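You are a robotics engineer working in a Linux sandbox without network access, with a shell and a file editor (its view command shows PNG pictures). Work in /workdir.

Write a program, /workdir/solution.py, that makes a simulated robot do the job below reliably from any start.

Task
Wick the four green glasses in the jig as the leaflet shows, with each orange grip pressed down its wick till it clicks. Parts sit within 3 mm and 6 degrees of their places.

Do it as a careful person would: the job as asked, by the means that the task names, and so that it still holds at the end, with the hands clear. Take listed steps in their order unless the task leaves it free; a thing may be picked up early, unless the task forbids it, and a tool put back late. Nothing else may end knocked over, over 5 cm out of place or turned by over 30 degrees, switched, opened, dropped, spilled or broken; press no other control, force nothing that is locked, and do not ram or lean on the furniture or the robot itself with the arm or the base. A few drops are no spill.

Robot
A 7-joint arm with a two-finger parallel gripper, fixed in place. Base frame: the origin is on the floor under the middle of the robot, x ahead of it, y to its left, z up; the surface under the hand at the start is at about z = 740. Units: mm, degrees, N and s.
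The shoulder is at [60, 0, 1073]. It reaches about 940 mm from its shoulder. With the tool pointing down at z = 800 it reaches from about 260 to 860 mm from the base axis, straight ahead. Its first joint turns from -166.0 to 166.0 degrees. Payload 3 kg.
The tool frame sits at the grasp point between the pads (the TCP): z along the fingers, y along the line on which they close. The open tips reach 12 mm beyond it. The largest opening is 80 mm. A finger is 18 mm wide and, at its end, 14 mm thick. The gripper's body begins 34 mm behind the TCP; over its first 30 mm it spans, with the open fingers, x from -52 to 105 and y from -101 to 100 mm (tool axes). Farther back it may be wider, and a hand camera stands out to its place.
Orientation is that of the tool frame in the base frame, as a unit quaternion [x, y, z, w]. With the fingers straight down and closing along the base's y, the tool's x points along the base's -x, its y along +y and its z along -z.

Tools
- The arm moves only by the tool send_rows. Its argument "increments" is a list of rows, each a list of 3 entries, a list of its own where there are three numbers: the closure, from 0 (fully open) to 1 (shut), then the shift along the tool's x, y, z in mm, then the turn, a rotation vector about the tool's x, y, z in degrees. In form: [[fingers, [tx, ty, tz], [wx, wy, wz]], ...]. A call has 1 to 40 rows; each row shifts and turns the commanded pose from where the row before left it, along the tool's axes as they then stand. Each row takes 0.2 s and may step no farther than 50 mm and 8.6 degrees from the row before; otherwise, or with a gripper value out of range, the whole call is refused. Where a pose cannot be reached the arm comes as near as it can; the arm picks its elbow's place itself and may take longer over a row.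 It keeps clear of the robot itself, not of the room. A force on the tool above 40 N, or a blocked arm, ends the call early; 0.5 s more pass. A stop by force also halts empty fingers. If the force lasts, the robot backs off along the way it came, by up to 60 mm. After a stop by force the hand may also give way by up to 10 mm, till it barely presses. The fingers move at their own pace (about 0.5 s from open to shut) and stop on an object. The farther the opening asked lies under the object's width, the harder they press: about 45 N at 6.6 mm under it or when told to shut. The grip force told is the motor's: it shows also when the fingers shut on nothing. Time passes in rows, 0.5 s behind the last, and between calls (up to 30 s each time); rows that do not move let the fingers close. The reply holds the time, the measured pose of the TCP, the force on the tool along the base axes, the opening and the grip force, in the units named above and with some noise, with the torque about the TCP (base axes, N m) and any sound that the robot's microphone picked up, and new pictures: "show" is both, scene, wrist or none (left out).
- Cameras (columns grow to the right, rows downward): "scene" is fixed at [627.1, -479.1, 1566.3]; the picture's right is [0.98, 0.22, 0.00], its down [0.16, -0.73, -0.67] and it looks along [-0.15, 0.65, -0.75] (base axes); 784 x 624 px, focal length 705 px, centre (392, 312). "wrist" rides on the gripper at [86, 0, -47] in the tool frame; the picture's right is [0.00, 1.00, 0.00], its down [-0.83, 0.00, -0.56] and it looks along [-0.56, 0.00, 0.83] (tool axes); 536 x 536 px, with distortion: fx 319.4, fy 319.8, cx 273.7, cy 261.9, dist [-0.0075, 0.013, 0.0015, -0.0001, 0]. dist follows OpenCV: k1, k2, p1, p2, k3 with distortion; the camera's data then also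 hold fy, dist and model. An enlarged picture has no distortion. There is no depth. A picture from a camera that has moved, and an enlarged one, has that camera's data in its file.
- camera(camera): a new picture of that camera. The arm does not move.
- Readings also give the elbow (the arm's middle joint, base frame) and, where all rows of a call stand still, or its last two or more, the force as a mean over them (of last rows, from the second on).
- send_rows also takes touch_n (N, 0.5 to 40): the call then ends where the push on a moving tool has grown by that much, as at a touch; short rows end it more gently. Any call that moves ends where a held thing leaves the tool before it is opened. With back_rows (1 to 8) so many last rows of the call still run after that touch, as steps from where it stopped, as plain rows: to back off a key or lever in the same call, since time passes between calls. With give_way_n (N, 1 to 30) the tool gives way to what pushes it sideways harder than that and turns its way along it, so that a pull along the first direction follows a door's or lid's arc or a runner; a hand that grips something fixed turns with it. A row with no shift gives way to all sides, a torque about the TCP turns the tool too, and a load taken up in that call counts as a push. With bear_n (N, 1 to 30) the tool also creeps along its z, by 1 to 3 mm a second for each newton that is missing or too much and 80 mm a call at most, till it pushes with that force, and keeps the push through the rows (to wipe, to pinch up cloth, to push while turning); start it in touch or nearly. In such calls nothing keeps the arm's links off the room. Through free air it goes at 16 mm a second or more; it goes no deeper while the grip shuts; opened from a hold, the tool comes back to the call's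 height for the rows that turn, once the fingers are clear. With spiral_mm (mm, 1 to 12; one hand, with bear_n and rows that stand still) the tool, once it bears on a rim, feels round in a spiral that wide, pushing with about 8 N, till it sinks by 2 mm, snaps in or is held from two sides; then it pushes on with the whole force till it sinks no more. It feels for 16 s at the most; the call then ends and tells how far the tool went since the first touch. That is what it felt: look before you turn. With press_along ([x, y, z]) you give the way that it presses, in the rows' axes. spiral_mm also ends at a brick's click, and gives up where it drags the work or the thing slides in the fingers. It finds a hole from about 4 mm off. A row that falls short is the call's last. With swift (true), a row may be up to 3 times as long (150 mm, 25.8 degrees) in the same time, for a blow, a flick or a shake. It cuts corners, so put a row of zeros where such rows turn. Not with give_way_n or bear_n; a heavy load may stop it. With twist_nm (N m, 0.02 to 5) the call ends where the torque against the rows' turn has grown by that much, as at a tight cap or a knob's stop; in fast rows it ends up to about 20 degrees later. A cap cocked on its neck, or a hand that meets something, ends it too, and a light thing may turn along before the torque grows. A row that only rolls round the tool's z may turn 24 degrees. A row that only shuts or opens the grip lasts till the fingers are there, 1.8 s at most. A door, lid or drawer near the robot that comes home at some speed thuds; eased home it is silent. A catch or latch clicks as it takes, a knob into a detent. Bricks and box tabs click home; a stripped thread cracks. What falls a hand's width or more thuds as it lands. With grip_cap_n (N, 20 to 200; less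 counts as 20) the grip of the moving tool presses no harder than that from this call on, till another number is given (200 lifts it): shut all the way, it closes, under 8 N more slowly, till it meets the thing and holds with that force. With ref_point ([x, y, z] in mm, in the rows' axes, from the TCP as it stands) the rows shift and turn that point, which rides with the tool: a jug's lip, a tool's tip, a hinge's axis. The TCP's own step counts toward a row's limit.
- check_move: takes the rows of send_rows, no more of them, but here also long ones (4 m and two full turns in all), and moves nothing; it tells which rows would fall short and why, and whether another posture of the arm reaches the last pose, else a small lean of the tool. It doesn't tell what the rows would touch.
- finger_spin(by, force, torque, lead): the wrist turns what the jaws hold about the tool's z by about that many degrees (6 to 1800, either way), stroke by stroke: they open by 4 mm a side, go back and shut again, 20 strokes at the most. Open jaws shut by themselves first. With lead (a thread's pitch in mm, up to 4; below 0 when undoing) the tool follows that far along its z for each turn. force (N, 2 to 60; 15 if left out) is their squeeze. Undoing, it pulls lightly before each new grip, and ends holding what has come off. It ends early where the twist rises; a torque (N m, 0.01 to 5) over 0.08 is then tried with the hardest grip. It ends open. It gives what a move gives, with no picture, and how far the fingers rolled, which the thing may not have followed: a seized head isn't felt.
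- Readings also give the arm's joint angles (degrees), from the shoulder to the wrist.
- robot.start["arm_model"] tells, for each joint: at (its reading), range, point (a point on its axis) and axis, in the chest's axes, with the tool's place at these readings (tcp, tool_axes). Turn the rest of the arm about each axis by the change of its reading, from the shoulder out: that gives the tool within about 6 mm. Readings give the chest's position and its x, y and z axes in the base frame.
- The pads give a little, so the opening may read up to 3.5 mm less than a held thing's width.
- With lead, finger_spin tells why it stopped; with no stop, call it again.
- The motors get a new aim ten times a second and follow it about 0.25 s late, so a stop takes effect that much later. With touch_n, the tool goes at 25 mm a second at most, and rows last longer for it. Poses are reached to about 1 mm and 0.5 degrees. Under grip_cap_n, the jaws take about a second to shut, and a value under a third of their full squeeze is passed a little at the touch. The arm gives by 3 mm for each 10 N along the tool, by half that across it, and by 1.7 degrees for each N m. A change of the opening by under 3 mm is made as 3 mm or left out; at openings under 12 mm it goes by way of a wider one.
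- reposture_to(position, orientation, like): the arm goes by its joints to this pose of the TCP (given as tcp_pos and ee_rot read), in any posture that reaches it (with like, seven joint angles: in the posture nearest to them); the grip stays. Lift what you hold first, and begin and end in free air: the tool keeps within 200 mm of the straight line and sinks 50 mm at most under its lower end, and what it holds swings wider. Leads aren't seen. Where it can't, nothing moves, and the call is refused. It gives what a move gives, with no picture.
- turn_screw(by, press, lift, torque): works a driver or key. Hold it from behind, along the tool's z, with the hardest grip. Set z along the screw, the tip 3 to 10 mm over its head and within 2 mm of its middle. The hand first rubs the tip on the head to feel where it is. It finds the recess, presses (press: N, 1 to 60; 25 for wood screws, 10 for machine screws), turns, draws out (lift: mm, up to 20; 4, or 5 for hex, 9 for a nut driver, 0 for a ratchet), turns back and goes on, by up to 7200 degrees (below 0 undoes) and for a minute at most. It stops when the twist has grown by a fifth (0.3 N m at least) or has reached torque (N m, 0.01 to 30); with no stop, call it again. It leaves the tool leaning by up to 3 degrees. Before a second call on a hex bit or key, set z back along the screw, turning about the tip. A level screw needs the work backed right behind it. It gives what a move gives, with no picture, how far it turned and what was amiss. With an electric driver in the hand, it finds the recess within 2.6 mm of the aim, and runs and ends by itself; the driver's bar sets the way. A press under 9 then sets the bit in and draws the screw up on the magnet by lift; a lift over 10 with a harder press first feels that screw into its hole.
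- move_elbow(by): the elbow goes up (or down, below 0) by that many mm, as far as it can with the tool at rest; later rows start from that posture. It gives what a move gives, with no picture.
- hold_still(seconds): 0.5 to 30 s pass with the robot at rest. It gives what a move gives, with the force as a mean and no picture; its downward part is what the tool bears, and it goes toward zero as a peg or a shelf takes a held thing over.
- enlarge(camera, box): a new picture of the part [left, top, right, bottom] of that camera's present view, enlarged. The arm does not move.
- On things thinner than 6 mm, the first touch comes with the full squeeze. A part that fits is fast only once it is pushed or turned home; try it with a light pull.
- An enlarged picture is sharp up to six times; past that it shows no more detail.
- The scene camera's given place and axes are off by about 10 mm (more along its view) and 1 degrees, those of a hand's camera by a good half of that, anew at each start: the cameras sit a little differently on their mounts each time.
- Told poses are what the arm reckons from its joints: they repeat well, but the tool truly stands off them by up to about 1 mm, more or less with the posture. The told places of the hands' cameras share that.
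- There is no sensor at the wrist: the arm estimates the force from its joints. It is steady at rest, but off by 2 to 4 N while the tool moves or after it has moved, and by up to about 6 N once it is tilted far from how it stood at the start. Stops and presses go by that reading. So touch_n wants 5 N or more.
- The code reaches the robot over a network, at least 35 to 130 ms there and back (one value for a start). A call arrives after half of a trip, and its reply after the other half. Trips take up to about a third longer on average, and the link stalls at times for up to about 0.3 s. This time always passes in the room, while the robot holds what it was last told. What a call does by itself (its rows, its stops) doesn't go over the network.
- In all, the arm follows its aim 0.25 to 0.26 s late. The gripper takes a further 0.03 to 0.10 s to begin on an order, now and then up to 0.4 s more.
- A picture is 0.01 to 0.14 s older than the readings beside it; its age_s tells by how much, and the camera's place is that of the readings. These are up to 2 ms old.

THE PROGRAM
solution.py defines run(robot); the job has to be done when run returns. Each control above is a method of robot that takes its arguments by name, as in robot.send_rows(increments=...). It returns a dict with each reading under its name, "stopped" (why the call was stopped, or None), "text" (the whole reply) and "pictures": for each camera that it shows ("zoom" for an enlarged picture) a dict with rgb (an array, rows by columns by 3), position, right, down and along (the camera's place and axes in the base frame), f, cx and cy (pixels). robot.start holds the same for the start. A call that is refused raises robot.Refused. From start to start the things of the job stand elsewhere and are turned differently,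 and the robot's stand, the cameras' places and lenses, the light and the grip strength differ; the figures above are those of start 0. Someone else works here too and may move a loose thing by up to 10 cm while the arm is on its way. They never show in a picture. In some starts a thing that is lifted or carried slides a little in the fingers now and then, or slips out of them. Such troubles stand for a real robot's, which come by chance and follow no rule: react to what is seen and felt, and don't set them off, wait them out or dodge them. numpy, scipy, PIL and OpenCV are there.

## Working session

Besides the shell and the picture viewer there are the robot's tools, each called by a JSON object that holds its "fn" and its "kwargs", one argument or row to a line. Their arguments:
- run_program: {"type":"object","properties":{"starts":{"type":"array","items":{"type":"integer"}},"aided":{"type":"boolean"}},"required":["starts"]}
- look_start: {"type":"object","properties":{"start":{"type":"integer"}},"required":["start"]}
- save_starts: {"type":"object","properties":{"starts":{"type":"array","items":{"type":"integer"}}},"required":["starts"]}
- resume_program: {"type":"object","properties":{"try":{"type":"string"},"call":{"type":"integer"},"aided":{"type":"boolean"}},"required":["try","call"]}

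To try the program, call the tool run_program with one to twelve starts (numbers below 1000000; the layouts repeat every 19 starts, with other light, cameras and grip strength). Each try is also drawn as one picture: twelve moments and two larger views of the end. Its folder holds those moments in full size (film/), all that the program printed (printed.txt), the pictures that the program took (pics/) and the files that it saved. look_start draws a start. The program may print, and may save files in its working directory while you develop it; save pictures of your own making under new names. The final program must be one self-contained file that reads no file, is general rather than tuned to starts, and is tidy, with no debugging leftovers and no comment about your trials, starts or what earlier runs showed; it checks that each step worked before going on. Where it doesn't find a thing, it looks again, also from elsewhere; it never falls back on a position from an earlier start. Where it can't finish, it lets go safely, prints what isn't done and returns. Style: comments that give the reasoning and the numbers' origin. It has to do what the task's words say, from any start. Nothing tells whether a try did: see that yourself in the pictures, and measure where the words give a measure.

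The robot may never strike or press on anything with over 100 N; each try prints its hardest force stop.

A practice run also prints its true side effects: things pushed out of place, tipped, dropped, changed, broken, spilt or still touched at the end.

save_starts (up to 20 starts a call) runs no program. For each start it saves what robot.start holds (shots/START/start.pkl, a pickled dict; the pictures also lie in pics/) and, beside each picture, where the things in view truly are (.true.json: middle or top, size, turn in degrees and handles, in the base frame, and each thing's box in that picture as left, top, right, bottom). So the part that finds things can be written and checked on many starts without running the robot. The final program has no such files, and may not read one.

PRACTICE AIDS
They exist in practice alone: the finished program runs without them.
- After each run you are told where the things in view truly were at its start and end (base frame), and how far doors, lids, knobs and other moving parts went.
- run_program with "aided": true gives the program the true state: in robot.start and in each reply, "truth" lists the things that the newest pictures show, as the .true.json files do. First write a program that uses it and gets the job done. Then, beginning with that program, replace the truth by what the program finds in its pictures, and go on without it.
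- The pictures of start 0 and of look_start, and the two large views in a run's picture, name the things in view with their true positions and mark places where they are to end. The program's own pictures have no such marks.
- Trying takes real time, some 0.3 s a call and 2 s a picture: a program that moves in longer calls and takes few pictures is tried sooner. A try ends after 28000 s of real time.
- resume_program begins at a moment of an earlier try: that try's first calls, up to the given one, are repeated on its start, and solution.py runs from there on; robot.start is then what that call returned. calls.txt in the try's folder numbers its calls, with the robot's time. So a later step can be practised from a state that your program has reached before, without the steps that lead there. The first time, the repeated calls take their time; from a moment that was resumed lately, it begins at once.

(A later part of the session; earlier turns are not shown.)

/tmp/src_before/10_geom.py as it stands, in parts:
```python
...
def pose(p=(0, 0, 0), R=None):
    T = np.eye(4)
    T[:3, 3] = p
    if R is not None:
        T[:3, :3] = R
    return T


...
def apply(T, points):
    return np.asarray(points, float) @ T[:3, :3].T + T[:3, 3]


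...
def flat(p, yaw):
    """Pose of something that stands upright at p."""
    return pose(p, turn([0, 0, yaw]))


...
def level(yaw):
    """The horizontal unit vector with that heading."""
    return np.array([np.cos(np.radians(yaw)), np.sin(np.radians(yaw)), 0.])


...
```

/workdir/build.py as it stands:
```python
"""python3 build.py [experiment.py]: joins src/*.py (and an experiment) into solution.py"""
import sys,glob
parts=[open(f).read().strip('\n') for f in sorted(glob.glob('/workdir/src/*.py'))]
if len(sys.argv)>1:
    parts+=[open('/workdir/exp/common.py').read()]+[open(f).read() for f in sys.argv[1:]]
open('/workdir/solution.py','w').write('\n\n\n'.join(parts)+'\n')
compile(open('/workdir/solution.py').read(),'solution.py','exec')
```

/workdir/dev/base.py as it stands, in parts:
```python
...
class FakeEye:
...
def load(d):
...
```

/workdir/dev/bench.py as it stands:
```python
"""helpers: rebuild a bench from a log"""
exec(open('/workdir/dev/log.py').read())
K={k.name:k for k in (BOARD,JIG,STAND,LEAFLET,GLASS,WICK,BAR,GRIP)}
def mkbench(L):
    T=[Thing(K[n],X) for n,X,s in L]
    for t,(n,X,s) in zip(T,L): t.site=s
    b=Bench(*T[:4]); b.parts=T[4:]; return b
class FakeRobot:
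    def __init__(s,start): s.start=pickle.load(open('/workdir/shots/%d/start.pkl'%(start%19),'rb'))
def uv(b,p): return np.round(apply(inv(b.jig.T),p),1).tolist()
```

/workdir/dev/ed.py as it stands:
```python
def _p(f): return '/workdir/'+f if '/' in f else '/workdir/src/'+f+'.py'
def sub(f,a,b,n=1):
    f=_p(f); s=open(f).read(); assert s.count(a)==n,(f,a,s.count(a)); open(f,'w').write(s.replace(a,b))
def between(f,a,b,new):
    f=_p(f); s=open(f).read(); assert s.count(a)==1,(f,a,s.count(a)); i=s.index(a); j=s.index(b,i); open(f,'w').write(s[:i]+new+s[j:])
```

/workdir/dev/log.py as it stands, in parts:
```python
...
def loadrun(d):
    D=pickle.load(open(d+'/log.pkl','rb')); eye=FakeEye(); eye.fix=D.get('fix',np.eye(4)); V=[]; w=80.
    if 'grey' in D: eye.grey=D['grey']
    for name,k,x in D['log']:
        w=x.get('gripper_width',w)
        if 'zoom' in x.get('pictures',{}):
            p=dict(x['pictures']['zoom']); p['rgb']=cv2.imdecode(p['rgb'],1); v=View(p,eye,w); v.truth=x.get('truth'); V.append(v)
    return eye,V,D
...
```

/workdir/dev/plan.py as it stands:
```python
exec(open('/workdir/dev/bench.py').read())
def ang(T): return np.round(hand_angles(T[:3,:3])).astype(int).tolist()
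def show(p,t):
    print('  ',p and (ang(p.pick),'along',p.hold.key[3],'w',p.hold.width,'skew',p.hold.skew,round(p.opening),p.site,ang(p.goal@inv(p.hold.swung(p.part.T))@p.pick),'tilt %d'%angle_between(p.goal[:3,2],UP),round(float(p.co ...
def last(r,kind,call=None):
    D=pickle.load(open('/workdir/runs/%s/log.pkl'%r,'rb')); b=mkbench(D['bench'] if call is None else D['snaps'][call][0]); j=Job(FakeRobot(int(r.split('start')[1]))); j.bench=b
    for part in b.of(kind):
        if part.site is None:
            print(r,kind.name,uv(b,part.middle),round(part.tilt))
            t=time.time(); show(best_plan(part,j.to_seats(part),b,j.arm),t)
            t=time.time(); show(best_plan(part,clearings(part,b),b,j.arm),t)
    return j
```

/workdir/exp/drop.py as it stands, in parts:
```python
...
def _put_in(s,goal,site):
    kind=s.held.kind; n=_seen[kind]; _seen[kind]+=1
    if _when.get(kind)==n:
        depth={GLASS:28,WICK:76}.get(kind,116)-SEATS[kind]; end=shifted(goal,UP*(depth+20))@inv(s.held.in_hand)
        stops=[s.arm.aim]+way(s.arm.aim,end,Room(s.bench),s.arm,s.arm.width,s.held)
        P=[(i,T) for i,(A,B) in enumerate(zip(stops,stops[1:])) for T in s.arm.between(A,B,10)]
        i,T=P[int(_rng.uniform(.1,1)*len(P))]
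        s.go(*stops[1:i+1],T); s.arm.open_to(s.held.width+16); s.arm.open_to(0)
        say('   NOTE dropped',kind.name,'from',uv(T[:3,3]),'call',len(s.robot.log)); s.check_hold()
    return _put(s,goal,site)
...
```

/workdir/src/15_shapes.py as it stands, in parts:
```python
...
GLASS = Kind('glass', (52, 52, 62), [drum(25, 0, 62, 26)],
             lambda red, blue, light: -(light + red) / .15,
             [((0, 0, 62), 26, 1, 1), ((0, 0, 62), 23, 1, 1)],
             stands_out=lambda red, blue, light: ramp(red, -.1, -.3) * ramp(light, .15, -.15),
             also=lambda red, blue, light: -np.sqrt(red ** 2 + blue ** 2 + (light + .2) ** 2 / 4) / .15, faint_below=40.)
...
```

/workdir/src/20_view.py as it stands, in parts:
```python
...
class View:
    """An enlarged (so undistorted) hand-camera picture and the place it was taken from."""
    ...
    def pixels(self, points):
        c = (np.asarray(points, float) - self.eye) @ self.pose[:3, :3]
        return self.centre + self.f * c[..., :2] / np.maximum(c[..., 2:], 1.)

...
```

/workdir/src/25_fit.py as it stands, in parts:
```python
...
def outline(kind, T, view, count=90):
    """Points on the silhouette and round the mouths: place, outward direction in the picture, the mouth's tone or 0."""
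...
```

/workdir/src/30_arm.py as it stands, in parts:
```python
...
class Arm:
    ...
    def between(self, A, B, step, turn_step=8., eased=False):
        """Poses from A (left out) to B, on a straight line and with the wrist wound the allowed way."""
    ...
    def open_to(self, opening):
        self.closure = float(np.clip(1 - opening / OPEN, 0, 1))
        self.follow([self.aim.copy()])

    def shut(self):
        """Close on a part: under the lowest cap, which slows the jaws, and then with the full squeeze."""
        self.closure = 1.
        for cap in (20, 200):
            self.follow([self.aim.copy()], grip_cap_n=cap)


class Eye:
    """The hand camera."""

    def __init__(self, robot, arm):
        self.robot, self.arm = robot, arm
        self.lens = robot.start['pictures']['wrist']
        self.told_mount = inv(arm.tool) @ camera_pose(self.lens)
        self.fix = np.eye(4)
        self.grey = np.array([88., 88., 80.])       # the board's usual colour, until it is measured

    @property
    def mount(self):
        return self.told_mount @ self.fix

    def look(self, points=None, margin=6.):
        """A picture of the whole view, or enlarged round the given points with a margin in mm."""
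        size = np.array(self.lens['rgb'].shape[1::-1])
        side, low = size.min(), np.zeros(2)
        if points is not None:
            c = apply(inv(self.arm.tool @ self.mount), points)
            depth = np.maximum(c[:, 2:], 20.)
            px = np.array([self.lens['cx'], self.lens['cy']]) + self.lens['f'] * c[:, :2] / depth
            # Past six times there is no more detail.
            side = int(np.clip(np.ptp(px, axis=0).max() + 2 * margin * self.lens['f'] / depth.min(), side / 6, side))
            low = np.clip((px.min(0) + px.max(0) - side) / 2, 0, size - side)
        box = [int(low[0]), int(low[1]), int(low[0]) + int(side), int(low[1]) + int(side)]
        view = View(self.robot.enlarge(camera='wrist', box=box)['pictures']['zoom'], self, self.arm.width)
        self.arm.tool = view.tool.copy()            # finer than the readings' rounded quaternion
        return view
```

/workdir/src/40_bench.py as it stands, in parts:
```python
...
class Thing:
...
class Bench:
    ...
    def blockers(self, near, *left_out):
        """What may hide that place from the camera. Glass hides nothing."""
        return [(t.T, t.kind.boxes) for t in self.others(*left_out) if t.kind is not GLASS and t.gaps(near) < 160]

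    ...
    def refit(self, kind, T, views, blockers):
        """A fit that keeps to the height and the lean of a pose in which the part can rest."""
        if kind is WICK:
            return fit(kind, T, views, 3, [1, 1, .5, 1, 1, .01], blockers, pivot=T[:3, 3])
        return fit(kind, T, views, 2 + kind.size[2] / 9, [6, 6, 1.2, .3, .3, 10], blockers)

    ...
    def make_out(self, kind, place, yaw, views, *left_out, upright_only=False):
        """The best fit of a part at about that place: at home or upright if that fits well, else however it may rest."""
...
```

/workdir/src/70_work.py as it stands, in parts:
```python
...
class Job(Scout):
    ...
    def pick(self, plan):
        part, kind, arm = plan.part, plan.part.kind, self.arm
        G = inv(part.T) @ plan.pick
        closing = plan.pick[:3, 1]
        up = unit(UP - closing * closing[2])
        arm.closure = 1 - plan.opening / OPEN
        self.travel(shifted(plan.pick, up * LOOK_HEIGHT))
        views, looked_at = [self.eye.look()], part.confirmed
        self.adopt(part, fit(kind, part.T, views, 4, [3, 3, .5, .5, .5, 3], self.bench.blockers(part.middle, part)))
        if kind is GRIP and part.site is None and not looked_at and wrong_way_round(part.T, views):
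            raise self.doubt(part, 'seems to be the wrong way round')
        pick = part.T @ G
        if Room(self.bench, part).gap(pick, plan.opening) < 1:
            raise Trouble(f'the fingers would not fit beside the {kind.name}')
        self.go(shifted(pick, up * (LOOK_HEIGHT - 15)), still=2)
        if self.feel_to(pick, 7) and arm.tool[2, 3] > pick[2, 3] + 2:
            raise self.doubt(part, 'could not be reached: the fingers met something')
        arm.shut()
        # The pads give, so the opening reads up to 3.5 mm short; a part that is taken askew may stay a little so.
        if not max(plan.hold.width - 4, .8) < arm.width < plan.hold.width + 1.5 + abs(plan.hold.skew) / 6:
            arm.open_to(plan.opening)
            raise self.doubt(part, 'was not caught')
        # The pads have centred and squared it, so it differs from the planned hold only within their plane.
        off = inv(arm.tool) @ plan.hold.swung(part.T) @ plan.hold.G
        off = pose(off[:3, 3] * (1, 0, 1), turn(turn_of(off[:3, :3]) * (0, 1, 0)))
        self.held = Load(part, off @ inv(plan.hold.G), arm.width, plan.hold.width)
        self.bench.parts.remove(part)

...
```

{"fn": "run_program", "kwargs": {
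  "starts": [76,77,78,79,80,81,82,83,84,87],
  "aided": true
}}

```text
start 76: the program ran to its end; ended at 740 s after 356 calls; force stops 0; side effects: none; picture: runs/028_start76/film.png
truly, at the start (base frame, mm): wicking jig middle [537.0, 195.0, 766.0], turned -45.0 degrees; candle glass middle [505.0, 349.0, 783.0], turned -133.0 degrees; candle glass middle [310.0, 456.0, 783.0], turned 19.0 degrees; candle glass middle [281.0, 248.0, 783.0], turned 116.0 degrees; candle glass middle [416.0, 529.0, 777.0], turned 14.0 degrees; waxed wick middle [657.0, -9.0, 805.0], turned -45.0 degrees; waxed wick middle [688.0, -40.0, 805.0], turned -45.0 degrees; waxed wick middle [719.0, -71.0, 805.0], turned -45.0 degrees; waxed wick middle [750.0, -103.0, 805.0], turned -45.0 degrees; centring bar middle [740.0, 37.0, 759.0], turned 167.0 degrees; centring bar middle [670.0, 215.0, 759.0], turned 93.0 degrees; centring bar middle [577.0, -14.0, 759.0], turned -140.0 degrees; centring bar middle [830.0, -34.0, 759.0], turned 45.0 degrees; wick grip middle [559.0, 322.0, 760.0], turned 178.0 degrees; wick grip middle [457.0, 49.0, 760.0], turned 111.0 degrees; wick grip middle [418.0, 153.0, 760.0], turned 14.0 degrees
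truly, at the end (base frame, mm): wicking jig middle [538.0, 195.0, 766.0], turned -45.0 degrees; candle glass middle [625.0, 109.0, 797.0], turned -163.0 degrees; candle glass middle [567.0, 167.0, 797.0], turned -40.0 degrees; candle glass middle [509.0, 225.0, 797.0], turned 73.0 degrees; candle glass middle [451.0, 283.0, 797.0], turned 11.0 degrees; waxed wick middle [451.0, 284.0, 820.0], turned -34.0 degrees; waxed wick middle [509.0, 225.0, 820.0], turned -37.0 degrees; waxed wick middle [567.0, 167.0, 820.0], turned -12.0 degrees; waxed wick middle [626.0, 109.0, 820.0], turned -11.0 degrees; centring bar middle [567.0, 167.0, 830.0], turned -135.0 degrees; centring bar middle [626.0, 108.0, 830.0], turned 45.0 degrees; centring bar middle [509.0, 225.0, 830.0], turned -135.0 degrees; centring bar middle [450.0, 284.0, 830.0], turned 45.0 degrees; wick grip middle [626.0, 109.0, 845.0], turned -160.0 degrees; wick grip middle [567.0, 167.0, 845.0], turned 127.0 degrees; wick grip middle [509.0, 225.0, 845.0], turned 19.0 degrees

start 77: the program ran to its end; ended at 890 s after 440 calls; force stops 0; side effects: none; picture: runs/028_start77/film.png
truly, at the start (base frame, mm): wicking jig middle [431.0, 301.0, 766.0], turned -45.0 degrees; candle glass middle [71.0, 443.0, 783.0], turned -71.0 degrees; candle glass middle [204.0, 513.0, 783.0], turned 85.0 degrees; candle glass middle [242.0, 611.0, 783.0], turned -91.0 degrees; candle glass middle [129.0, 363.0, 783.0], turned -22.0 degrees; waxed wick middle [551.0, 97.0, 805.0], turned -45.0 degrees; waxed wick middle [582.0, 66.0, 805.0], turned -45.0 degrees; waxed wick middle [613.0, 35.0, 805.0], turned -45.0 degrees; waxed wick middle [644.0, 4.0, 805.0], turned -45.0 degrees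; centring bar middle [566.0, 316.0, 759.0], turned 112.0 degrees; centring bar middle [616.0, 128.0, 759.0], turned -171.0 degrees; centring bar middle [690.0, 106.0, 759.0], turned 45.0 degrees; centring bar middle [724.0, 72.0, 759.0], turned 45.0 degrees; wick grip middle [284.0, 275.0, 760.0], turned -91.0 degrees; wick grip middle [315.0, 242.0, 760.0], turned 92.0 degrees; wick grip middle [721.0, 211.0, 747.0], turned 133.0 degrees
truly, at the end (base frame, mm): wicking jig middle [431.0, 301.0, 766.0], turned -45.0 degrees; candle glass middle [518.0, 215.0, 797.0], turned -162.0 degrees; candle glass middle [460.0, 273.0, 797.0], turned 4.0 degrees; candle glass middle [344.0, 389.0, 797.0], turned -108.0 degrees; candle glass middle [402.0, 331.0, 797.0], turned -18.0 degrees; waxed wick middle [344.0, 390.0, 820.0], turned -7.0 degrees; waxed wick middle [402.0, 332.0, 820.0], turned -29.0 degrees; waxed wick middle [460.0, 274.0, 820.0], turned -32.0 degrees; waxed wick middle [518.0, 216.0, 820.0], turned -49.0 degrees; centring bar middle [401.0, 332.0, 830.0], turned -135.0 degrees; centring bar middle [459.0, 273.0, 830.0], turned -135.0 degrees; centring bar middle [344.0, 390.0, 830.0], turned -133.0 degrees; centring bar middle [518.0, 215.0, 830.0], turned 45.0 degrees; wick grip middle [402.0, 332.0, 845.0], turned -122.0 degrees; wick grip middle [460.0, 274.0, 845.0], turned 91.0 degrees; wick grip middle [344.0, 390.0, 845.0], turned -161.0 degrees

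start 78: the program ran to its end; ended at 714 s after 357 calls; force stops 0; side effects: none; picture: runs/028_start78/film.png
truly, at the start (base frame, mm): wicking jig middle [573.0, 372.0, 766.0], turned -45.0 degrees; candle glass middle [301.0, 601.0, 783.0], turned 115.0 degrees; candle glass middle [340.0, 367.0, 783.0], turned 139.0 degrees; candle glass middle [243.0, 467.0, 783.0], turned -100.0 degrees; candle glass middle [359.0, 508.0, 783.0], turned -77.0 degrees; waxed wick middle [692.0, 168.0, 805.0], turned -45.0 degrees; waxed wick middle [723.0, 136.0, 805.0], turned -45.0 degrees; waxed wick middle [754.0, 105.0, 805.0], turned -45.0 degrees; waxed wick middle [786.0, 74.0, 805.0], turned -45.0 degrees; centring bar middle [858.0, 267.0, 759.0], turned -11.0 degrees; centring bar middle [798.0, 211.0, 759.0], turned 45.0 degrees; centring bar middle [592.0, 217.0, 759.0], turned 131.0 degrees; centring bar middle [659.0, 103.0, 759.0], turned -36.0 degrees; wick grip middle [416.0, 330.0, 760.0], turned 103.0 degrees; wick grip middle [611.0, 88.0, 760.0], turned 143.0 degrees; wick grip middle [532.0, 173.0, 760.0], turned 21.0 degrees
truly, at the end (base frame, mm): wicking jig middle [573.0, 372.0, 766.0], turned -45.0 degrees; candle glass middle [659.0, 285.0, 797.0], turned 52.0 degrees; candle glass middle [486.0, 460.0, 797.0], turned 138.0 degrees; candle glass middle [601.0, 344.0, 797.0], turned -174.0 degrees; candle glass middle [543.0, 402.0, 797.0], turned -124.0 degrees; waxed wick middle [601.0, 344.0, 820.0], turned -32.0 degrees; waxed wick middle [544.0, 402.0, 820.0], turned 22.0 degrees; waxed wick middle [486.0, 461.0, 820.0], turned 19.0 degrees; waxed wick middle [660.0, 286.0, 820.0], turned -49.0 degrees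; centring bar middle [601.0, 344.0, 830.0], turned 45.0 degrees; centring bar middle [659.0, 286.0, 830.0], turned 45.0 degrees; centring bar middle [544.0, 402.0, 830.0], turned 45.0 degrees; centring bar middle [485.0, 461.0, 830.0], turned 45.0 degrees; wick grip middle [486.0, 461.0, 845.0], turned 118.0 degrees; wick grip middle [601.0, 344.0, 845.0], turned 174.0 degrees; wick grip middle [544.0, 402.0, 845.0], turned 36.0 degrees

start 79: the program ran to its end; ended at 565 s after 285 calls; force stops 0; side effects: none; picture: runs/028_start79/film.png
truly, at the start (base frame, mm): wicking jig middle [573.0, 231.0, 766.0], turned -45.0 degrees; candle glass middle [217.0, 359.0, 783.0], turned -173.0 degrees; candle glass middle [452.0, 520.0, 783.0], turned -174.0 degrees; candle glass middle [399.0, 368.0, 783.0], turned 38.0 degrees; candle glass middle [373.0, 279.0, 783.0], turned -31.0 degrees; waxed wick middle [692.0, 26.0, 805.0], turned -45.0 degrees; waxed wick middle [723.0, -5.0, 805.0], turned -45.0 degrees; waxed wick middle [754.0, -36.0, 805.0], turned -45.0 degrees; waxed wick middle [786.0, -67.0, 805.0], turned -45.0 degrees; centring bar middle [764.0, 103.0, 759.0], turned 45.0 degrees; centring bar middle [706.0, 235.0, 759.0], turned -11.0 degrees; centring bar middle [765.0, 185.0, 759.0], turned -121.0 degrees; centring bar middle [865.0, 17.0, 759.0], turned 3.0 degrees; wick grip middle [454.0, 229.0, 760.0], turned -45.0 degrees; wick grip middle [404.0, 157.0, 760.0], turned 108.0 degrees; wick grip middle [443.0, 172.0, 760.0], turned 162.0 degrees
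truly, at the end (base frame, mm): wicking jig middle [573.0, 231.0, 766.0], turned -45.0 degrees; candle glass middle [487.0, 318.0, 797.0], turned 157.0 degrees; candle glass middle [543.0, 260.0, 797.0], turned 139.0 degrees; candle glass middle [660.0, 144.0, 797.0], turned -51.0 degrees; candle glass middle [601.0, 202.0, 797.0], turned -64.0 degrees; waxed wick middle [487.0, 319.0, 820.0], turned 22.0 degrees; waxed wick middle [543.0, 261.0, 820.0], turned 7.0 degrees; waxed wick middle [601.0, 203.0, 820.0], turned -51.0 degrees; waxed wick middle [660.0, 145.0, 820.0], turned -7.0 degrees; centring bar middle [660.0, 145.0, 830.0], turned -135.0 degrees; centring bar middle [602.0, 203.0, 830.0], turned -135.0 degrees; centring bar middle [487.0, 319.0, 830.0], turned -135.0 degrees; centring bar middle [543.0, 261.0, 830.0], turned 45.0 degrees; wick grip middle [660.0, 145.0, 845.0], turned -77.0 degrees; wick grip middle [487.0, 319.0, 845.0], turned 138.0 degrees; wick grip middle [601.0, 203.0, 845.0], turned 161.0 degrees

start 80: the program ran to its end; ended at 635 s after 324 calls; force stops 0; side effects: none; picture: runs/028_start80/film.png
truly, at the start (base frame, mm): wicking jig middle [467.0, 337.0, 766.0], turned -45.0 degrees; candle glass middle [231.0, 501.0, 783.0], turned -144.0 degrees; candle glass middle [346.0, 538.0, 783.0], turned 99.0 degrees; candle glass middle [438.0, 508.0, 783.0], turned -116.0 degrees; candle glass middle [112.0, 470.0, 783.0], turned -170.0 degrees; waxed wick middle [586.0, 132.0, 805.0], turned -45.0 degrees; waxed wick middle [617.0, 101.0, 805.0], turned -45.0 degrees; waxed wick middle [648.0, 70.0, 805.0], turned -45.0 degrees; waxed wick middle [680.0, 39.0, 805.0], turned -45.0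 degrees; centring bar middle [436.0, 211.0, 759.0], turned -4.0 degrees; centring bar middle [798.0, 173.0, 759.0], turned 119.0 degrees; centring bar middle [725.0, 141.0, 759.0], turned 45.0 degrees; centring bar middle [551.0, 95.0, 759.0], turned -55.0 degrees; wick grip middle [348.0, 335.0, 760.0], turned -45.0 degrees; wick grip middle [402.0, 151.0, 760.0], turned 48.0 degrees; wick grip middle [506.0, 409.0, 760.0], turned 136.0 degrees
truly, at the end (base frame, mm): wicking jig middle [467.0, 337.0, 766.0], turned -45.0 degrees; candle glass middle [380.0, 423.0, 797.0], turned -160.0 degrees; candle glass middle [439.0, 366.0, 797.0], turned 58.0 degrees; candle glass middle [496.0, 308.0, 797.0], turned -163.0 degrees; candle glass middle [553.0, 249.0, 797.0], turned 113.0 degrees; waxed wick middle [553.0, 250.0, 820.0], turned -45.0 degrees; waxed wick middle [379.0, 424.0, 820.0], turned -19.0 degrees; waxed wick middle [439.0, 366.0, 820.0], turned -21.0 degrees; waxed wick middle [496.0, 309.0, 820.0], turned -29.0 degrees; centring bar middle [439.0, 366.0, 830.0], turned 45.0 degrees; centring bar middle [553.0, 250.0, 830.0], turned 45.0 degrees; centring bar middle [496.0, 309.0, 830.0], turned 45.0 degrees; centring bar middle [379.0, 423.0, 830.0], turned 45.0 degrees; wick grip middle [439.0, 366.0, 845.0], turned -59.0 degrees; wick grip middle [553.0, 250.0, 845.0], turned 48.0 degrees; wick grip middle [496.0, 309.0, 845.0], turned 121.0 degrees

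start 81: the program ran to its end; ended at 823 s after 406 calls; force stops 0; side effects: none; picture: runs/028_start81/film.png
truly, at the start (base frame, mm): wicking jig middle [573.0, 372.0, 766.0], turned -45.0 degrees; candle glass middle [471.0, 645.0, 783.0], turned 84.0 degrees; candle glass middle [367.0, 448.0, 783.0], turned -83.0 degrees; candle glass middle [231.0, 483.0, 783.0], turned -81.0 degrees; candle glass middle [370.0, 329.0, 783.0], turned 98.0 degrees; waxed wick middle [692.0, 168.0, 805.0], turned -45.0 degrees; waxed wick middle [723.0, 136.0, 805.0], turned -45.0 degrees; waxed wick middle [754.0, 105.0, 805.0], turned -45.0 degrees; waxed wick middle [786.0, 74.0, 805.0], turned -45.0 degrees; centring bar middle [793.0, 294.0, 759.0], turned 172.0 degrees; centring bar middle [728.0, 353.0, 759.0], turned 98.0 degrees; centring bar middle [747.0, 209.0, 759.0], turned -18.0 degrees; centring bar middle [865.0, 143.0, 759.0], turned 45.0 degrees; wick grip middle [454.0, 370.0, 760.0], turned -45.0 degrees; wick grip middle [532.0, 173.0, 760.0], turned 35.0 degrees; wick grip middle [506.0, 212.0, 760.0], turned -14.0 degrees
truly, at the end (base frame, mm): wicking jig middle [573.0, 372.0, 766.0], turned -45.0 degrees; candle glass middle [486.0, 459.0, 797.0], turned 85.0 degrees; candle glass middle [659.0, 286.0, 797.0], turned -143.0 degrees; candle glass middle [602.0, 344.0, 797.0], turned -142.0 degrees; candle glass middle [544.0, 401.0, 797.0], turned 54.0 degrees; waxed wick middle [602.0, 344.0, 820.0], turned -30.0 degrees; waxed wick middle [660.0, 286.0, 820.0], turned -49.0 degrees; waxed wick middle [485.0, 460.0, 820.0], turned -18.0 degrees; waxed wick middle [544.0, 401.0, 820.0], turned -34.0 degrees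; centring bar middle [602.0, 344.0, 830.0], turned 45.0 degrees; centring bar middle [659.0, 286.0, 830.0], turned -134.0 degrees; centring bar middle [485.0, 460.0, 830.0], turned -135.0 degrees; centring bar middle [544.0, 401.0, 830.0], turned -134.0 degrees; wick grip middle [660.0, 286.0, 845.0], turned -28.0 degrees; wick grip middle [602.0, 344.0, 845.0], turned 51.0 degrees; wick grip middle [485.0, 460.0, 845.0], turned 47.0 degrees

start 82: the program ran to its end; ended at 787 s after 396 calls; force stops 0; side effects: none; picture: runs/028_start82/film.png
truly, at the start (base frame, mm): wicking jig middle [608.0, 337.0, 766.0], turned -45.0 degrees; candle glass middle [429.0, 494.0, 783.0], turned 96.0 degrees; candle glass middle [529.0, 623.0, 778.0], turned 58.0 degrees; candle glass middle [344.0, 393.0, 783.0], turned 31.0 degrees; candle glass middle [399.0, 600.0, 783.0], turned 74.0 degrees; waxed wick middle [728.0, 132.0, 805.0], turned -45.0 degrees; waxed wick middle [759.0, 101.0, 805.0], turned -45.0 degrees; waxed wick middle [790.0, 70.0, 805.0], turned -45.0 degrees; waxed wick middle [821.0, 39.0, 805.0], turned -45.0 degrees; centring bar middle [766.0, 344.0, 759.0], turned -66.0 degrees; centring bar middle [660.0, 144.0, 759.0], turned -123.0 degrees; centring bar middle [830.0, 163.0, 759.0], turned 50.0 degrees; centring bar middle [829.0, 238.0, 759.0], turned 80.0 degrees; wick grip middle [438.0, 298.0, 760.0], turned 70.0 degrees; wick grip middle [537.0, 185.0, 760.0], turned -139.0 degrees; wick grip middle [680.0, 373.0, 760.0], turned -121.0 degrees
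truly, at the end (base frame, mm): wicking jig middle [608.0, 337.0, 766.0], turned -45.0 degrees; candle glass middle [521.0, 424.0, 797.0], turned 82.0 degrees; candle glass middle [695.0, 250.0, 797.0], turned 26.0 degrees; candle glass middle [579.0, 366.0, 797.0], turned -29.0 degrees; candle glass middle [637.0, 307.0, 797.0], turned 23.0 degrees; waxed wick middle [521.0, 425.0, 820.0], turned -22.0 degrees; waxed wick middle [580.0, 366.0, 820.0], turned -30.0 degrees; waxed wick middle [637.0, 308.0, 820.0], turned -44.0 degrees; waxed wick middle [696.0, 250.0, 820.0], turned -8.0 degrees; centring bar middle [580.0, 366.0, 830.0], turned 45.0 degrees; centring bar middle [695.0, 250.0, 830.0], turned -135.0 degrees; centring bar middle [521.0, 425.0, 830.0], turned 47.0 degrees; centring bar middle [637.0, 308.0, 830.0], turned -135.0 degrees; wick grip middle [521.0, 425.0, 845.0], turned 70.0 degrees; wick grip middle [696.0, 250.0, 845.0], turned -109.0 degrees; wick grip middle [580.0, 366.0, 845.0], turned -122.0 degrees

start 83: the program ran to its end; ended at 1981 s after 928 calls; force stops 0; side effects: none; picture: runs/028_start83/film.png
truly, at the start (base frame, mm): wicking jig middle [467.0, 407.0, 766.0], turned -45.0 degrees; candle glass middle [250.0, 411.0, 783.0], turned -60.0 degrees; candle glass middle [153.0, 585.0, 783.0], turned 12.0 degrees; candle glass middle [265.0, 614.0, 783.0], turned 20.0 degrees; candle glass middle [374.0, 630.0, 783.0], turned -139.0 degrees; waxed wick middle [586.0, 203.0, 805.0], turned -45.0 degrees; waxed wick middle [617.0, 172.0, 805.0], turned -45.0 degrees; waxed wick middle [648.0, 141.0, 805.0], turned -45.0 degrees; waxed wick middle [680.0, 110.0, 805.0], turned -45.0 degrees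; centring bar middle [689.0, 332.0, 759.0], turned 76.0 degrees; centring bar middle [791.0, 257.0, 759.0], turned -25.0 degrees; centring bar middle [621.0, 369.0, 759.0], turned -20.0 degrees; centring bar middle [725.0, 177.0, 759.0], turned 141.0 degrees; wick grip middle [313.0, 363.0, 760.0], turned -108.0 degrees; wick grip middle [435.0, 254.0, 760.0], turned -83.0 degrees; wick grip middle [508.0, 144.0, 760.0], turned 179.0 degrees
truly, at the end (base frame, mm): wicking jig middle [467.0, 407.0, 766.0], turned -45.0 degrees; candle glass middle [379.0, 494.0, 797.0], turned -74.0 degrees; candle glass middle [439.0, 436.0, 797.0], turned 28.0 degrees; candle glass middle [495.0, 378.0, 797.0], turned -61.0 degrees; candle glass middle [374.0, 630.0, 783.0], turned -139.0 degrees; waxed wick middle [495.0, 378.0, 820.0], turned -28.0 degrees; waxed wick middle [617.0, 172.0, 805.0], turned -45.0 degrees; waxed wick middle [439.0, 436.0, 820.0], turned -11.0 degrees; waxed wick middle [380.0, 494.0, 820.0], turned -6.0 degrees; centring bar middle [689.0, 332.0, 759.0], turned 76.0 degrees; centring bar middle [439.0, 437.0, 830.0], turned 45.0 degrees; centring bar middle [495.0, 379.0, 830.0], turned 45.0 degrees; centring bar middle [380.0, 494.0, 830.0], turned -135.0 degrees; wick grip middle [495.0, 378.0, 845.0], turned -123.0 degrees; wick grip middle [380.0, 494.0, 845.0], turned -83.0 degrees; wick grip middle [508.0, 144.0, 760.0], turned 179.0 degrees
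Not done: pocket 4 lacks its glass.

start 84: the program ran to its end; ended at 912 s after 426 calls; force stops 0; side effects: none; picture: runs/028_start84/film.png
truly, at the start (base frame, mm): wicking jig middle [573.0, 301.0, 766.0], turned -45.0 degrees; candle glass middle [362.0, 413.0, 783.0], turned 163.0 degrees; candle glass middle [265.0, 390.0, 783.0], turned -87.0 degrees; candle glass middle [375.0, 580.0, 783.0], turned -18.0 degrees; candle glass middle [274.0, 518.0, 783.0], turned 113.0 degrees; waxed wick middle [692.0, 97.0, 805.0], turned -45.0 degrees; waxed wick middle [723.0, 66.0, 805.0], turned -45.0 degrees; waxed wick middle [754.0, 35.0, 805.0], turned -45.0 degrees; waxed wick middle [786.0, 4.0, 805.0], turned -45.0 degrees; centring bar middle [760.0, 284.0, 759.0], turned 115.0 degrees; centring bar middle [598.0, 124.0, 759.0], turned -12.0 degrees; centring bar middle [739.0, 131.0, 759.0], turned -24.0 degrees; centring bar middle [907.0, 136.0, 759.0], turned 9.0 degrees; wick grip middle [393.0, 235.0, 760.0], turned 63.0 degrees; wick grip middle [465.0, 211.0, 760.0], turned 173.0 degrees; wick grip middle [639.0, 338.0, 760.0], turned 155.0 degrees
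truly, at the end (base frame, mm): wicking jig middle [573.0, 301.0, 766.0], turned -45.0 degrees; candle glass middle [486.0, 388.0, 797.0], turned 147.0 degrees; candle glass middle [601.0, 273.0, 797.0], turned -150.0 degrees; candle glass middle [544.0, 330.0, 797.0], turned -76.0 degrees; candle glass middle [660.0, 215.0, 797.0], turned 49.0 degrees; waxed wick middle [487.0, 388.0, 820.0], turned -33.0 degrees; waxed wick middle [545.0, 330.0, 820.0], turned -29.0 degrees; waxed wick middle [601.0, 273.0, 820.0], turned -45.0 degrees; waxed wick middle [660.0, 215.0, 820.0], turned -47.0 degrees; centring bar middle [487.0, 388.0, 830.0], turned 45.0 degrees; centring bar middle [545.0, 330.0, 830.0], turned -135.0 degrees; centring bar middle [660.0, 215.0, 830.0], turned -135.0 degrees; centring bar middle [601.0, 273.0, 830.0], turned -135.0 degrees; wick grip middle [601.0, 273.0, 845.0], turned 63.0 degrees; wick grip middle [545.0, 330.0, 845.0], turned 174.0 degrees; wick grip middle [660.0, 215.0, 845.0], turned 140.0 degrees

start 87: the program ran to its end; ended at 1148 s after 510 calls; force stops 0; side effects: none; picture: runs/028_start87/film.png
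truly, at the start (base frame, mm): wicking jig middle [573.0, 372.0, 766.0], turned -45.0 degrees; candle glass middle [236.0, 520.0, 783.0], turned -119.0 degrees; candle glass middle [322.0, 571.0, 783.0], turned 63.0 degrees; candle glass middle [385.0, 321.0, 783.0], turned -116.0 degrees; candle glass middle [556.0, 518.0, 783.0], turned -109.0 degrees; waxed wick middle [692.0, 168.0, 805.0], turned -45.0 degrees; waxed wick middle [723.0, 136.0, 805.0], turned -45.0 degrees; waxed wick middle [754.0, 105.0, 805.0], turned -45.0 degrees; waxed wick middle [786.0, 74.0, 805.0], turned -45.0 degrees; centring bar middle [677.0, 393.0, 759.0], turned -50.0 degrees; centring bar middle [733.0, 45.0, 759.0], turned 113.0 degrees; centring bar middle [792.0, 126.0, 759.0], turned -45.0 degrees; centring bar middle [861.0, 175.0, 759.0], turned 113.0 degrees; wick grip middle [454.0, 370.0, 760.0], turned -45.0 degrees; wick grip middle [544.0, 169.0, 760.0], turned 109.0 degrees; wick grip middle [611.0, 448.0, 760.0], turned -175.0 degrees
truly, at the end (base frame, mm): wicking jig middle [573.0, 372.0, 766.0], turned -45.0 degrees; candle glass middle [486.0, 459.0, 797.0], turned -134.0 degrees; candle glass middle [660.0, 284.0, 797.0], turned -1.0 degrees; candle glass middle [602.0, 342.0, 797.0], turned -164.0 degrees; candle glass middle [544.0, 400.0, 797.0], turned -154.0 degrees; waxed wick middle [487.0, 460.0, 820.0], turned -22.0 degrees; waxed wick middle [545.0, 401.0, 820.0], turned 19.0 degrees; waxed wick middle [602.0, 343.0, 820.0], turned -41.0 degrees; waxed wick middle [661.0, 284.0, 820.0], turned -41.0 degrees; centring bar middle [601.0, 343.0, 830.0], turned 45.0 degrees; centring bar middle [487.0, 460.0, 830.0], turned 45.0 degrees;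 centring bar middle [545.0, 400.0, 830.0], turned -136.0 degrees; centring bar middle [661.0, 283.0, 830.0], turned -135.0 degrees; wick grip middle [661.0, 284.0, 845.0], turned -40.0 degrees; wick grip middle [545.0, 401.0, 845.0], turned 109.0 degrees; wick grip middle [602.0, 343.0, 845.0], turned 163.0 degrees
```

```bash
cd /workdir; head -24 runs/028_start83/steps.txt | grep -v "fit#" | cut -c1-170; grep -c . runs/028_start83/steps.txt; grep "inspect.*glass" runs/028_start83/steps.txt | grep "\[-2[0-9][0-9], [0-9]*," | cut -c1-150 | head -14
```

```text
setup fix [ 2.8  -0.56  3.92] [ 0.05  0.2  -0.6 ] grey [104.38 101.32  90.07] z 751.5 [[1, -35, 739.5], [296, -61, 751.5], [45, 200, 739.5]]
   inspect False glass [-225, 105, 783.9] v12 sup 0.19 [0.16 0.18 0.23] err [ 7.2 10.5  0.9] tilt 0.1/0
   inspect False glass [-493, 173, 766.6] v15 sup 0.34 [0.43 0.39 0.21] err [-26.  264.  -16.4] tilt 90.0/0
   inspect False glass [485, 139, 764.4] v18 sup 0.29 [0.46 0.29 0.11] err [ 657.7 -246.9  -18.6] tilt 90.0/0
   inspect True glass [-155, -151, 782.5] v21 sup 0.61 [0.65 0.61 0.56] err [-0.2 -0.3 -0.5] tilt 0.1/0
   inspect True glass [-346, -95, 782.5] v24 sup 0.67 [0.71 0.64 0.66] err [ 0.5 -0.3 -0.5] tilt 0.1/0
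   inspect False glass [-224, 106, 782.6] v27 sup 0.19 [0.15 0.16 0.25] err [ 8.5 10.6 -0.4] tilt 0.1/0
   inspect False glass [-102, 156, 754.0] v30 sup 0.33 [0.31 0.25 0.44] err [130.3 -39.8 -29. ] tilt 89.5/0
   inspect False glass [-479, 182, 765.3] v33 sup 0.30 [0.32 0.19 0.4 ] err [ -9.2 261.1 -17.7] tilt 90.0/0
   inspect False glass [480, 144, 769.4] v36 sup 0.19 [0.2  0.29 0.09] err [ 657.6 -240.5  -13.6] tilt 0.0/0
   inspect False glass [-225, 105, 783.5] v39 sup 0.17 [0.13 0.14 0.24] err [ 7.1 10.2  0.5] tilt 0.1/0
   inspect False glass [-225, 105, 783.5] v42 sup 0.20 [0.18 0.18 0.25] err [ 7.1 10.5  0.5] tilt 0.1/0
   inspect False glass [481, 118, 763.5] v45 sup 0.26 [0.48 0.26 0.04] err [ 639.7 -259.4  -19.5] tilt 90.0/0
   inspect True glass [-288, 4, 782.3] v48 sup 0.66 [0.69 0.67 0.63] err [ 0.3  0.2 -0.7] tilt 0.1/0
count glass missing 1 [([-155, -151, 782.5], 0, None), ([-346, -95, 782.5], 0, None), ([-288, 4, 782.3], 0, None)]
count wick missing 0 [([362, -61, 805.0], 0, None), ([318, -60, 805.0], 0, None), ([229, -60, 805.0], 0, None), ([274, -60, 805.0], 0, None)]
   inspect True bar [211, 104, 758.3] v51 sup 0.98 [0.99 0.95 0.98] err [-0.4  0.3 -0.7] tilt 0.0/0
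count bar missing 0 [([346, 21, 758.2], 0, None), ([338, 123, 758.7], 0, None), ([137, 82, 758.5], 0, None), ([211, 104, 758.3], 0, None)]
count grip missing 0 [([289, -109, 759.5], 0, None), ([87, -131, 759.4], 0, None), ([-78, -140, 759.4], 0, None), ([217, -158, 759.5], 0, None)]
SWEEP v52
   inspect False glass [-234, 108, 781.2] v62 sup 0.25 [0.27 0.19 0.3 ] err [ 3.2 19.5 -1.8] tilt 87.2/0
   inspect False glass [-225, 105, 783.3] v65 sup 0.20 [0.17 0.18 0.25] err [ 6.9 10.8  0.3] tilt 0.1/0
count glass missing 1 [([-155, -151, 782.5], 0, None), ([-346, -95, 782.5], 0, None), ([-288, 4, 782.3], 0, None)]
PICK glass [-155, -151, 782.5] tilt 0 hand [66, 0, 0] along 0 open 68.0 site 0 [53, 0, 0] skew 0 cost 0.0 call 206
184
   inspect False glass [-225, 105, 783.9] v12 sup 0.19 [0.16 0.18 0.23] err [ 7.2 10.5  0.9] tilt 0.1/0
   inspect False glass [-224, 106, 782.6] v27 sup 0.19 [0.15 0.16 0.25] err [ 8.5 10.6 -0.4] tilt 0.1/0
   inspect False glass [-225, 105, 783.5] v39 sup 0.17 [0.13 0.14 0.24] err [ 7.1 10.2  0.5] tilt 0.1/0
   inspect False glass [-225, 105, 783.5] v42 sup 0.20 [0.18 0.18 0.25] err [ 7.1 10.5  0.5] tilt 0.1/0
   inspect True glass [-288, 4, 782.3] v48 sup 0.66 [0.69 0.67 0.63] err [ 0.3  0.2 -0.7] tilt 0.1/0
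   inspect False glass [-234, 108, 781.2] v62 sup 0.25 [0.27 0.19 0.3 ] err [ 3.2 19.5 -1.8] tilt 87.2/0
   inspect False glass [-225, 105, 783.3] v65 sup 0.20 [0.17 0.18 0.25] err [ 6.9 10.8  0.3] tilt 0.1/0
   inspect False glass [-228, 102, 785.2] v80 sup 0.35 [0.83 0.09 0.34] err [2.6 9.6 2.2] tilt 9.2/0
   inspect False glass [-229, 121, 789.0] v83 sup 0.25 [0.37 0.   0.15] err [14.7 23.3  6. ] tilt 30.5/0
   inspect False glass [-227, 108, 782.3] v86 sup 0.42 [0.89 0.1  0.29] err [ 6.8 12.7 -0.7] tilt 0.0/0
   inspect False glass [-227, 107, 782.5] v89 sup 0.36 [0.82 0.08 0.24] err [ 6.7 12.5 -0.5] tilt 0.0/0
   inspect False glass [-253, 123, 782.4] v92 sup 0.19 [0.17 0.07 0.34] err [-0.7 41.7 -0.6] tilt 11.4/0
   inspect False glass [-228, 102, 785.4] v103 sup 0.36 [0.9  0.11 0.29] err [2.7 9.2 2.4] tilt 9.6/0
   inspect False glass [-226, 104, 785.5] v121 sup 0.36 [0.85 0.07 0.32] err [4.9 9.1 2.5] tilt 5.8/0
```

```bash
cd /workdir; N=5 python3 dev/sum.py 028 | grep -v "^  PICK\|PUT DOWN" | cut -c1-130
```

```text
== 028_start76 picks 18
      !! go the bar slipped out of the fingers | t 475.6 tcp [276, 44, 879.5] w 0.0
      !! pick the grip was not caught | t 610.3 tcp [-72, 105, 767.8] w 31.4
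   VERDICT ok worst 2.3 
== 028_start77 picks 19
      !! pick the grip seems to be the wrong way round | t 652.6 tcp [269, 140, 811.5] w 31.0
   VERDICT ok worst 2.2 
== 028_start78 picks 17
      !! go the wick slipped out of the fingers | t 351.6 tcp [361, -60, 927.9] w 0.0
   VERDICT ok worst 2.3 
== 028_start79 picks 16
   VERDICT ok worst 1.5 
== 028_start80 picks 16
      fit#47 wick v63 sup 0.46 moved [-0.5 0.7 -0. ] 1.0deg err [-1.4 0.4 0.5] tilt 1.1/0
   VERDICT ok worst 1.4 
== 028_start81 picks 17
      !! see_held the bar has slid in the fingers | t 498.6 tcp [40, -23, 906.7] w 15.0
      !! see_held the bar has slid in the fingers | t 556.9 tcp [40, 27, 904.2] w 15.0
   VERDICT ok worst 1.5 
== 028_start82 picks 19
      fit#1 glass v23 sup 0.16 moved [-0.4 2.1 0. ] 0.1deg err [-84.9 -20.5 7.5] tilt 25.3/0
      !! pick the glass is not where it was | t 184.4 tcp [-257, 154, 850.0] w 68.4
      !! go the glass slipped out of the fingers | t 244.7 tcp [-334, 38, 885.6] w 0.0
   VERDICT ok worst 1.1 
== 028_start83 picks 13
     count glass missing 1 [([-155, -151, 782.5], 0, None), ([-346, -95, 782.5], 0, None), ([-288, 4, 782.3], 0, None)]
     count glass missing 1 [([-155, -151, 782.5], 0, None), ([-346, -95, 782.5], 0, None), ([-288, 4, 782.3], 0, None)]
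      fit#10 jig v73 sup 0.45 moved [-0.6 -0.6 0. ] 0.0deg err [-0.5 -1.1 -0.5] tilt 0.0/0
      !! see_site the jig is not where it was | t 543.2 tcp [42, 0, 847.2] w 52.1
     count glass missing 1 [([-124, 0, 796.3], 0, 0), ([-41, 0, 796.3], 0, 1)]
   ... odd lines: 16
   VERDICT [('wick', 123, 82.7, 0, 0), ('bar', 123, 83.4, 0, 0.0), ('grip', -41, 81.3, 0, 0), ('grip', 123, 82.7, 0, 0)] worst 1.4
== 028_start84 picks 20
      !! pick the bar was not caught | t 367.1 tcp [339, 99, 772.5] w 31.9
      HEARD thud 508.2
      !! go the bar slipped out of the fingers | t 508.2 tcp [236, -5, 908.8] w 0.0
   VERDICT ok worst 1.5 
== 028_start87 picks 23
      fit#1 grip v26 sup 0.06 moved [-3.2 -2.3 -0.1] 0.0deg err [-60.2 24.6 0. ] tilt 0.0/0
      !! pick the grip is not where it was | t 249.1 tcp [-27, 79, 822.1] w 29.3
      HEARD thud 697.7
   VERDICT ok worst 2.3 
```

```bash
cd /workdir; for r in 028_start76 028_start78 028_start82 028_start84 028_start87 026_start63; do echo $r $(grep "  width" runs/$r/steps.txt | awk '{printf "%s/%s ",$2,$3}' | cut -c1-150); done; grep -B6 -A8 "HEARD" runs/028_start87/steps.txt | cut -c1-150; cat > /tmp/d.py <<'E'
exec(open('/workdir/dev/plan.py').read())
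eye,V,D=loadrun('/workdir/runs/028_start83')
T=flat((374,630,752),0); ims=[]
for n in (10,11,12,78):
    v=V[n]; im=v.rgb[:,:,::-1].copy(); p,o,t=outline(GLASS,T,v)
    for x,y in v.pixels(p): cv2.circle(im,(int(x),int(y)),1,(0,0,255),-1)
    ims.append(cv2.resize(im,(400,400)))
b=mkbench(D['bench']); b.parts=[]
f=b.refit(GLASS,T,V[10:13],b.blockers(T[:3,3])); print(f.support,f.shares,f.T[:3,3])
cv2.imwrite('/tmp/m.png',np.hstack(ims))
E
python3 /tmp/d.py
```

```text
028_start76 51.5/31.6 51.8/31.7 51.8/32.6 51.5/32.1 1.9/31.7 1.9/31.7 1.9/32.6 1.9/32.0 71.7/31.4 71.7/31.5 15.4/19.5 15.4/19.3 15.4/19.9 13.1/31.8 13.1/32.2 12.8
028_start78 52.0/37.8 51.3/37.8 51.0/37.1 51.3/37.8 2.0/37.9 2.0/38.5 2.0/37.8 2.0/38.2 2.0/38.0 71.7/37.8 71.7/37.0 71.7/37.1 15.0/37.4 12.6/37.9 12.6/38.1 12.6/
028_start82 13.2/21.2 51.5/20.5 51.5/20.9 51.7/21.2 51.3/20.9 51.7/21.3 2.0/21.2 2.0/21.2 2.0/20.8 2.0/20.5 71.7/21.3 71.7/21.4 15.4/21.1 71.7/20.7 13.4/21.2 13.2
028_start84 52.1/22.0 51.4/22.5 51.4/21.9 51.9/21.6 2.1/21.6 2.1/21.9 2.1/22.0 2.1/22.4 71.6/22.1 71.6/22.0 71.6/22.2 71.6/22.0 71.6/22.0 71.6/21.9 71.8/22.0 13.2
028_start87 15.5/19.9 13.5/19.7 51.8/24.3 52.0/23.7 51.8/24.4 52.0/24.3 2.0/22.0 2.0/24.3 2.0/24.5 2.0/24.0 71.5/23.9 71.5/23.5 71.8/24.1 71.8/23.6 71.6/23.8 71.6
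026_start63 12.4/37.0 51.0/37.2 52.0/37.0 52.0/37.0 52.0/37.3 2.0/36.4 2.0/37.3 2.0/37.2 2.0/37.0 71.4/37.2 15.0/36.9 71.2/37.1 71.2/36.8 12.4/37.3 12.4/37.2 12.4
   touch 7 above goal 4.5 F [ 0.6 -0.9  1.3]  
      fit#44 bar v82 sup 0.96 moved [ 0.8  0.2 -0.1] 0.0deg err [ 1.3 -0.8  0. ] tilt 0.0/0
      fit#45 wick v82 sup 0.97 moved [ 1.1 -0.2 -0. ] 1.2deg err [ 1.5 -1.  -0.3] tilt 1.1/1
PICK bar [-260, 73, 759.4] tilt 0 hand [-30, 0, 0] along 0 open 80.0 site 2 [-45, 0, 0] skew 0 cost 3.3 call 315
      fit#46 bar v83 sup 0.98 moved [-0.  -0.  -0.2] 0.0deg err [ 1.3 -0.4  0.2] tilt 0.0/0
   width 71.8 23.6
   HEARD thud 697.7
  !! go the bar slipped out of the fingers | t 697.7 tcp [-260, 73, 906.6] w 0.0
LOOK ROUND [-260, 73, 906.6] v84 call 324
   inspect True bar [-276, 65, 760.9] v90 sup 0.77 [0.58 0.93 0.8 ] err [ 0.7 -0.4  0.9] tilt 90.0/90
count bar missing 0 [([-122, 1, 829.9], 0, 0), ([126, 0, 830.1], 0, 3), ([-39, 0, 830.0], 0, 1), ([-276, 65, 760.9], 90, None)]
PICK bar [-276, 65, 760.9] tilt 90 hand [151, 45, 0] along 0 open 80.0 site None [60, -30, 0] skew 0 cost 16.0 call 348
      fit#47 bar v91 sup 0.61 moved [ 0.5 -0.4 -0.1] 0.1deg err [ 1.2 -0.8  0.8] tilt 90.0/90
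   width 71.6 23.8
   PUT DOWN [-199, -147, 758.2] tilt 14
0.6768282643501141 [0.7286061986309975, 0.643109654395189, 0.6587689400241555] [374.04 629.92 751.12]
```

View /tmp/m.png

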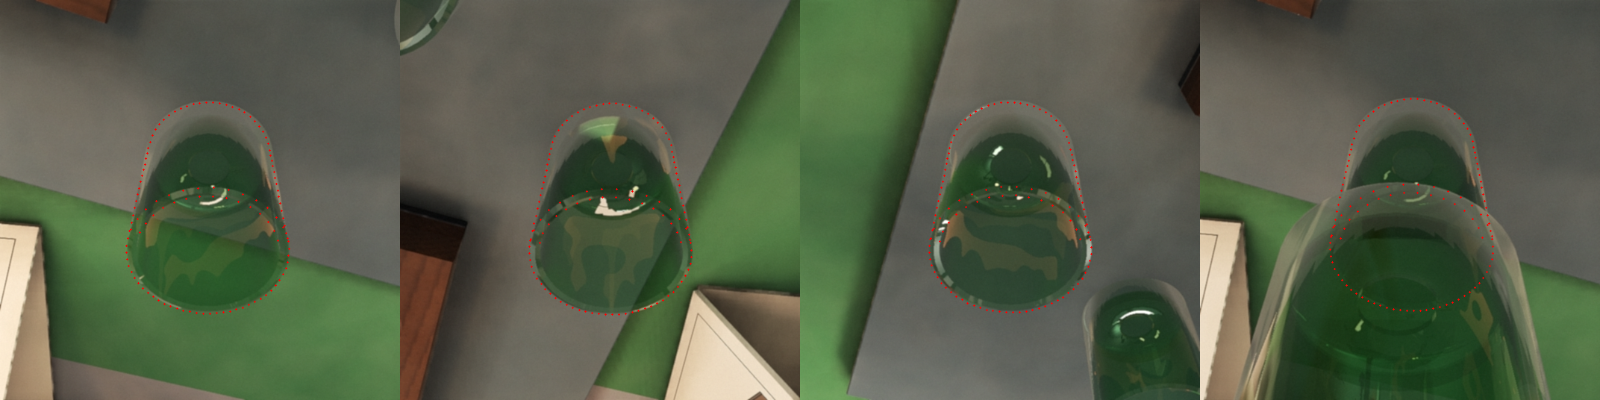

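```bash
cd /workdir; python3 - <<'E'
exec(open('/workdir/dev/ed.py').read())
between('30_arm','    def shut(self):','\nclass Eye','')
sub('70_work',"        arm.shut()\n","        arm.open_to(0)\n")
E
grep -n -A8 "def open_to" src/30_arm.py; python3 build.py
cat > dev/mkglass.py <<'E'
"""collect close looks at loose glasses, with the truth"""
exec(open('/workdir/dev/bench.py').read())
import glob,re
S=[]
for d in sorted(glob.glob('/workdir/runs/02[4-8]_*')):
    ns=[int(m) for m in re.findall(r'inspect \w+ glass .*? v(\d+) ',open(d+'/steps.txt').read())]
    if not ns: continue
    D=pickle.load(open(d+'/log.pkl','rb')); P=[]; w=80.
    for name,k,x in D['log']:
        w=x.get('gripper_width',w)
        if 'zoom' in x.get('pictures',{}): P.append((x['pictures']['zoom'],w,x.get('truth')))
    eye=FakeEye(); eye.fix=D['fix']; eye.grey=D['grey']; b=mkbench(D['bench']); used=[]
    for n in ns:
        if any(45<w<55 for _,w,_ in P[n-2:n+1]): continue
        V=[View(dict(p,rgb=cv2.imdecode(p['rgb'],1)),eye,w) for p,w,_ in P[n-2:n+1]]
        for t in P[n][2]:
            c=np.array(t['centre'])
            if 'glass' in t['name'] and t['tilt']<3 and c[2]<790 and all(np.linalg.norm(v.pixels(c)-np.array(v.rgb.shape[1::-1])/2)<v.rgb.shape[0]*.15 for v in V) and not any(np.linalg.norm(c-u)<5 for u in used):
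                used.append(c); S.append((d[-11:],n,D['fix'],D['grey'],[(p,w) for p,w,_ in P[n-2:n+1]],c,D['bench'][:4]))
pickle.dump(S,open('/workdir/dev/glass.pkl','wb')); print(len(S))
E
cat > dev/glass.py <<'E'
exec(open('/workdir/dev/bench.py').read())
S=pickle.load(open('/workdir/dev/glass.pkl','rb')); rng=np.random.default_rng(0); bad=0; sup=[]; t0=time.time()
for name,n,fix,grey,P,c,B in S:
    eye=FakeEye(); eye.fix=fix; eye.grey=grey; b=mkbench(B)
    V=[View(dict(p,rgb=cv2.imdecode(p['rgb'],1)),eye,w) for p,w in P]
    f=b.make_out(GLASS,c+14*level(rng.uniform(0,360)),0,V); e=np.linalg.norm(apply(f.T,GLASS.middle)-c); sup.append(f.support)
    if e>2.5 or f.support<.58: bad+=1; print(name,n,'err %.1f sup %.2f tilt %d'%(e,f.support,Thing(GLASS,f.T).tilt),'true %.2f'%b.refit(GLASS,pose(c-GLASS.middle),V,[]).support,flush=True)
print(bad,'of',len(S),np.percentile(sup,[0,5,25,50,100]).round(2),'%.0fs'%(time.time()-t0))
E
python3 dev/mkglass.py && timeout 500 python3 dev/glass.py
```

```text
114:    def open_to(self, opening):
115-        self.closure = float(np.clip(1 - opening / OPEN, 0, 1))
116-        self.follow([self.aim.copy()])
117-
118-
119-class Eye:
120-    """The hand camera."""
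121-
122-    def __init__(self, robot, arm):
86
028_start83 12 err 6.3 sup 0.41 tilt 19 true 0.68
1 of 86 [0.41 0.67 0.72 0.76 0.84] 128s
```

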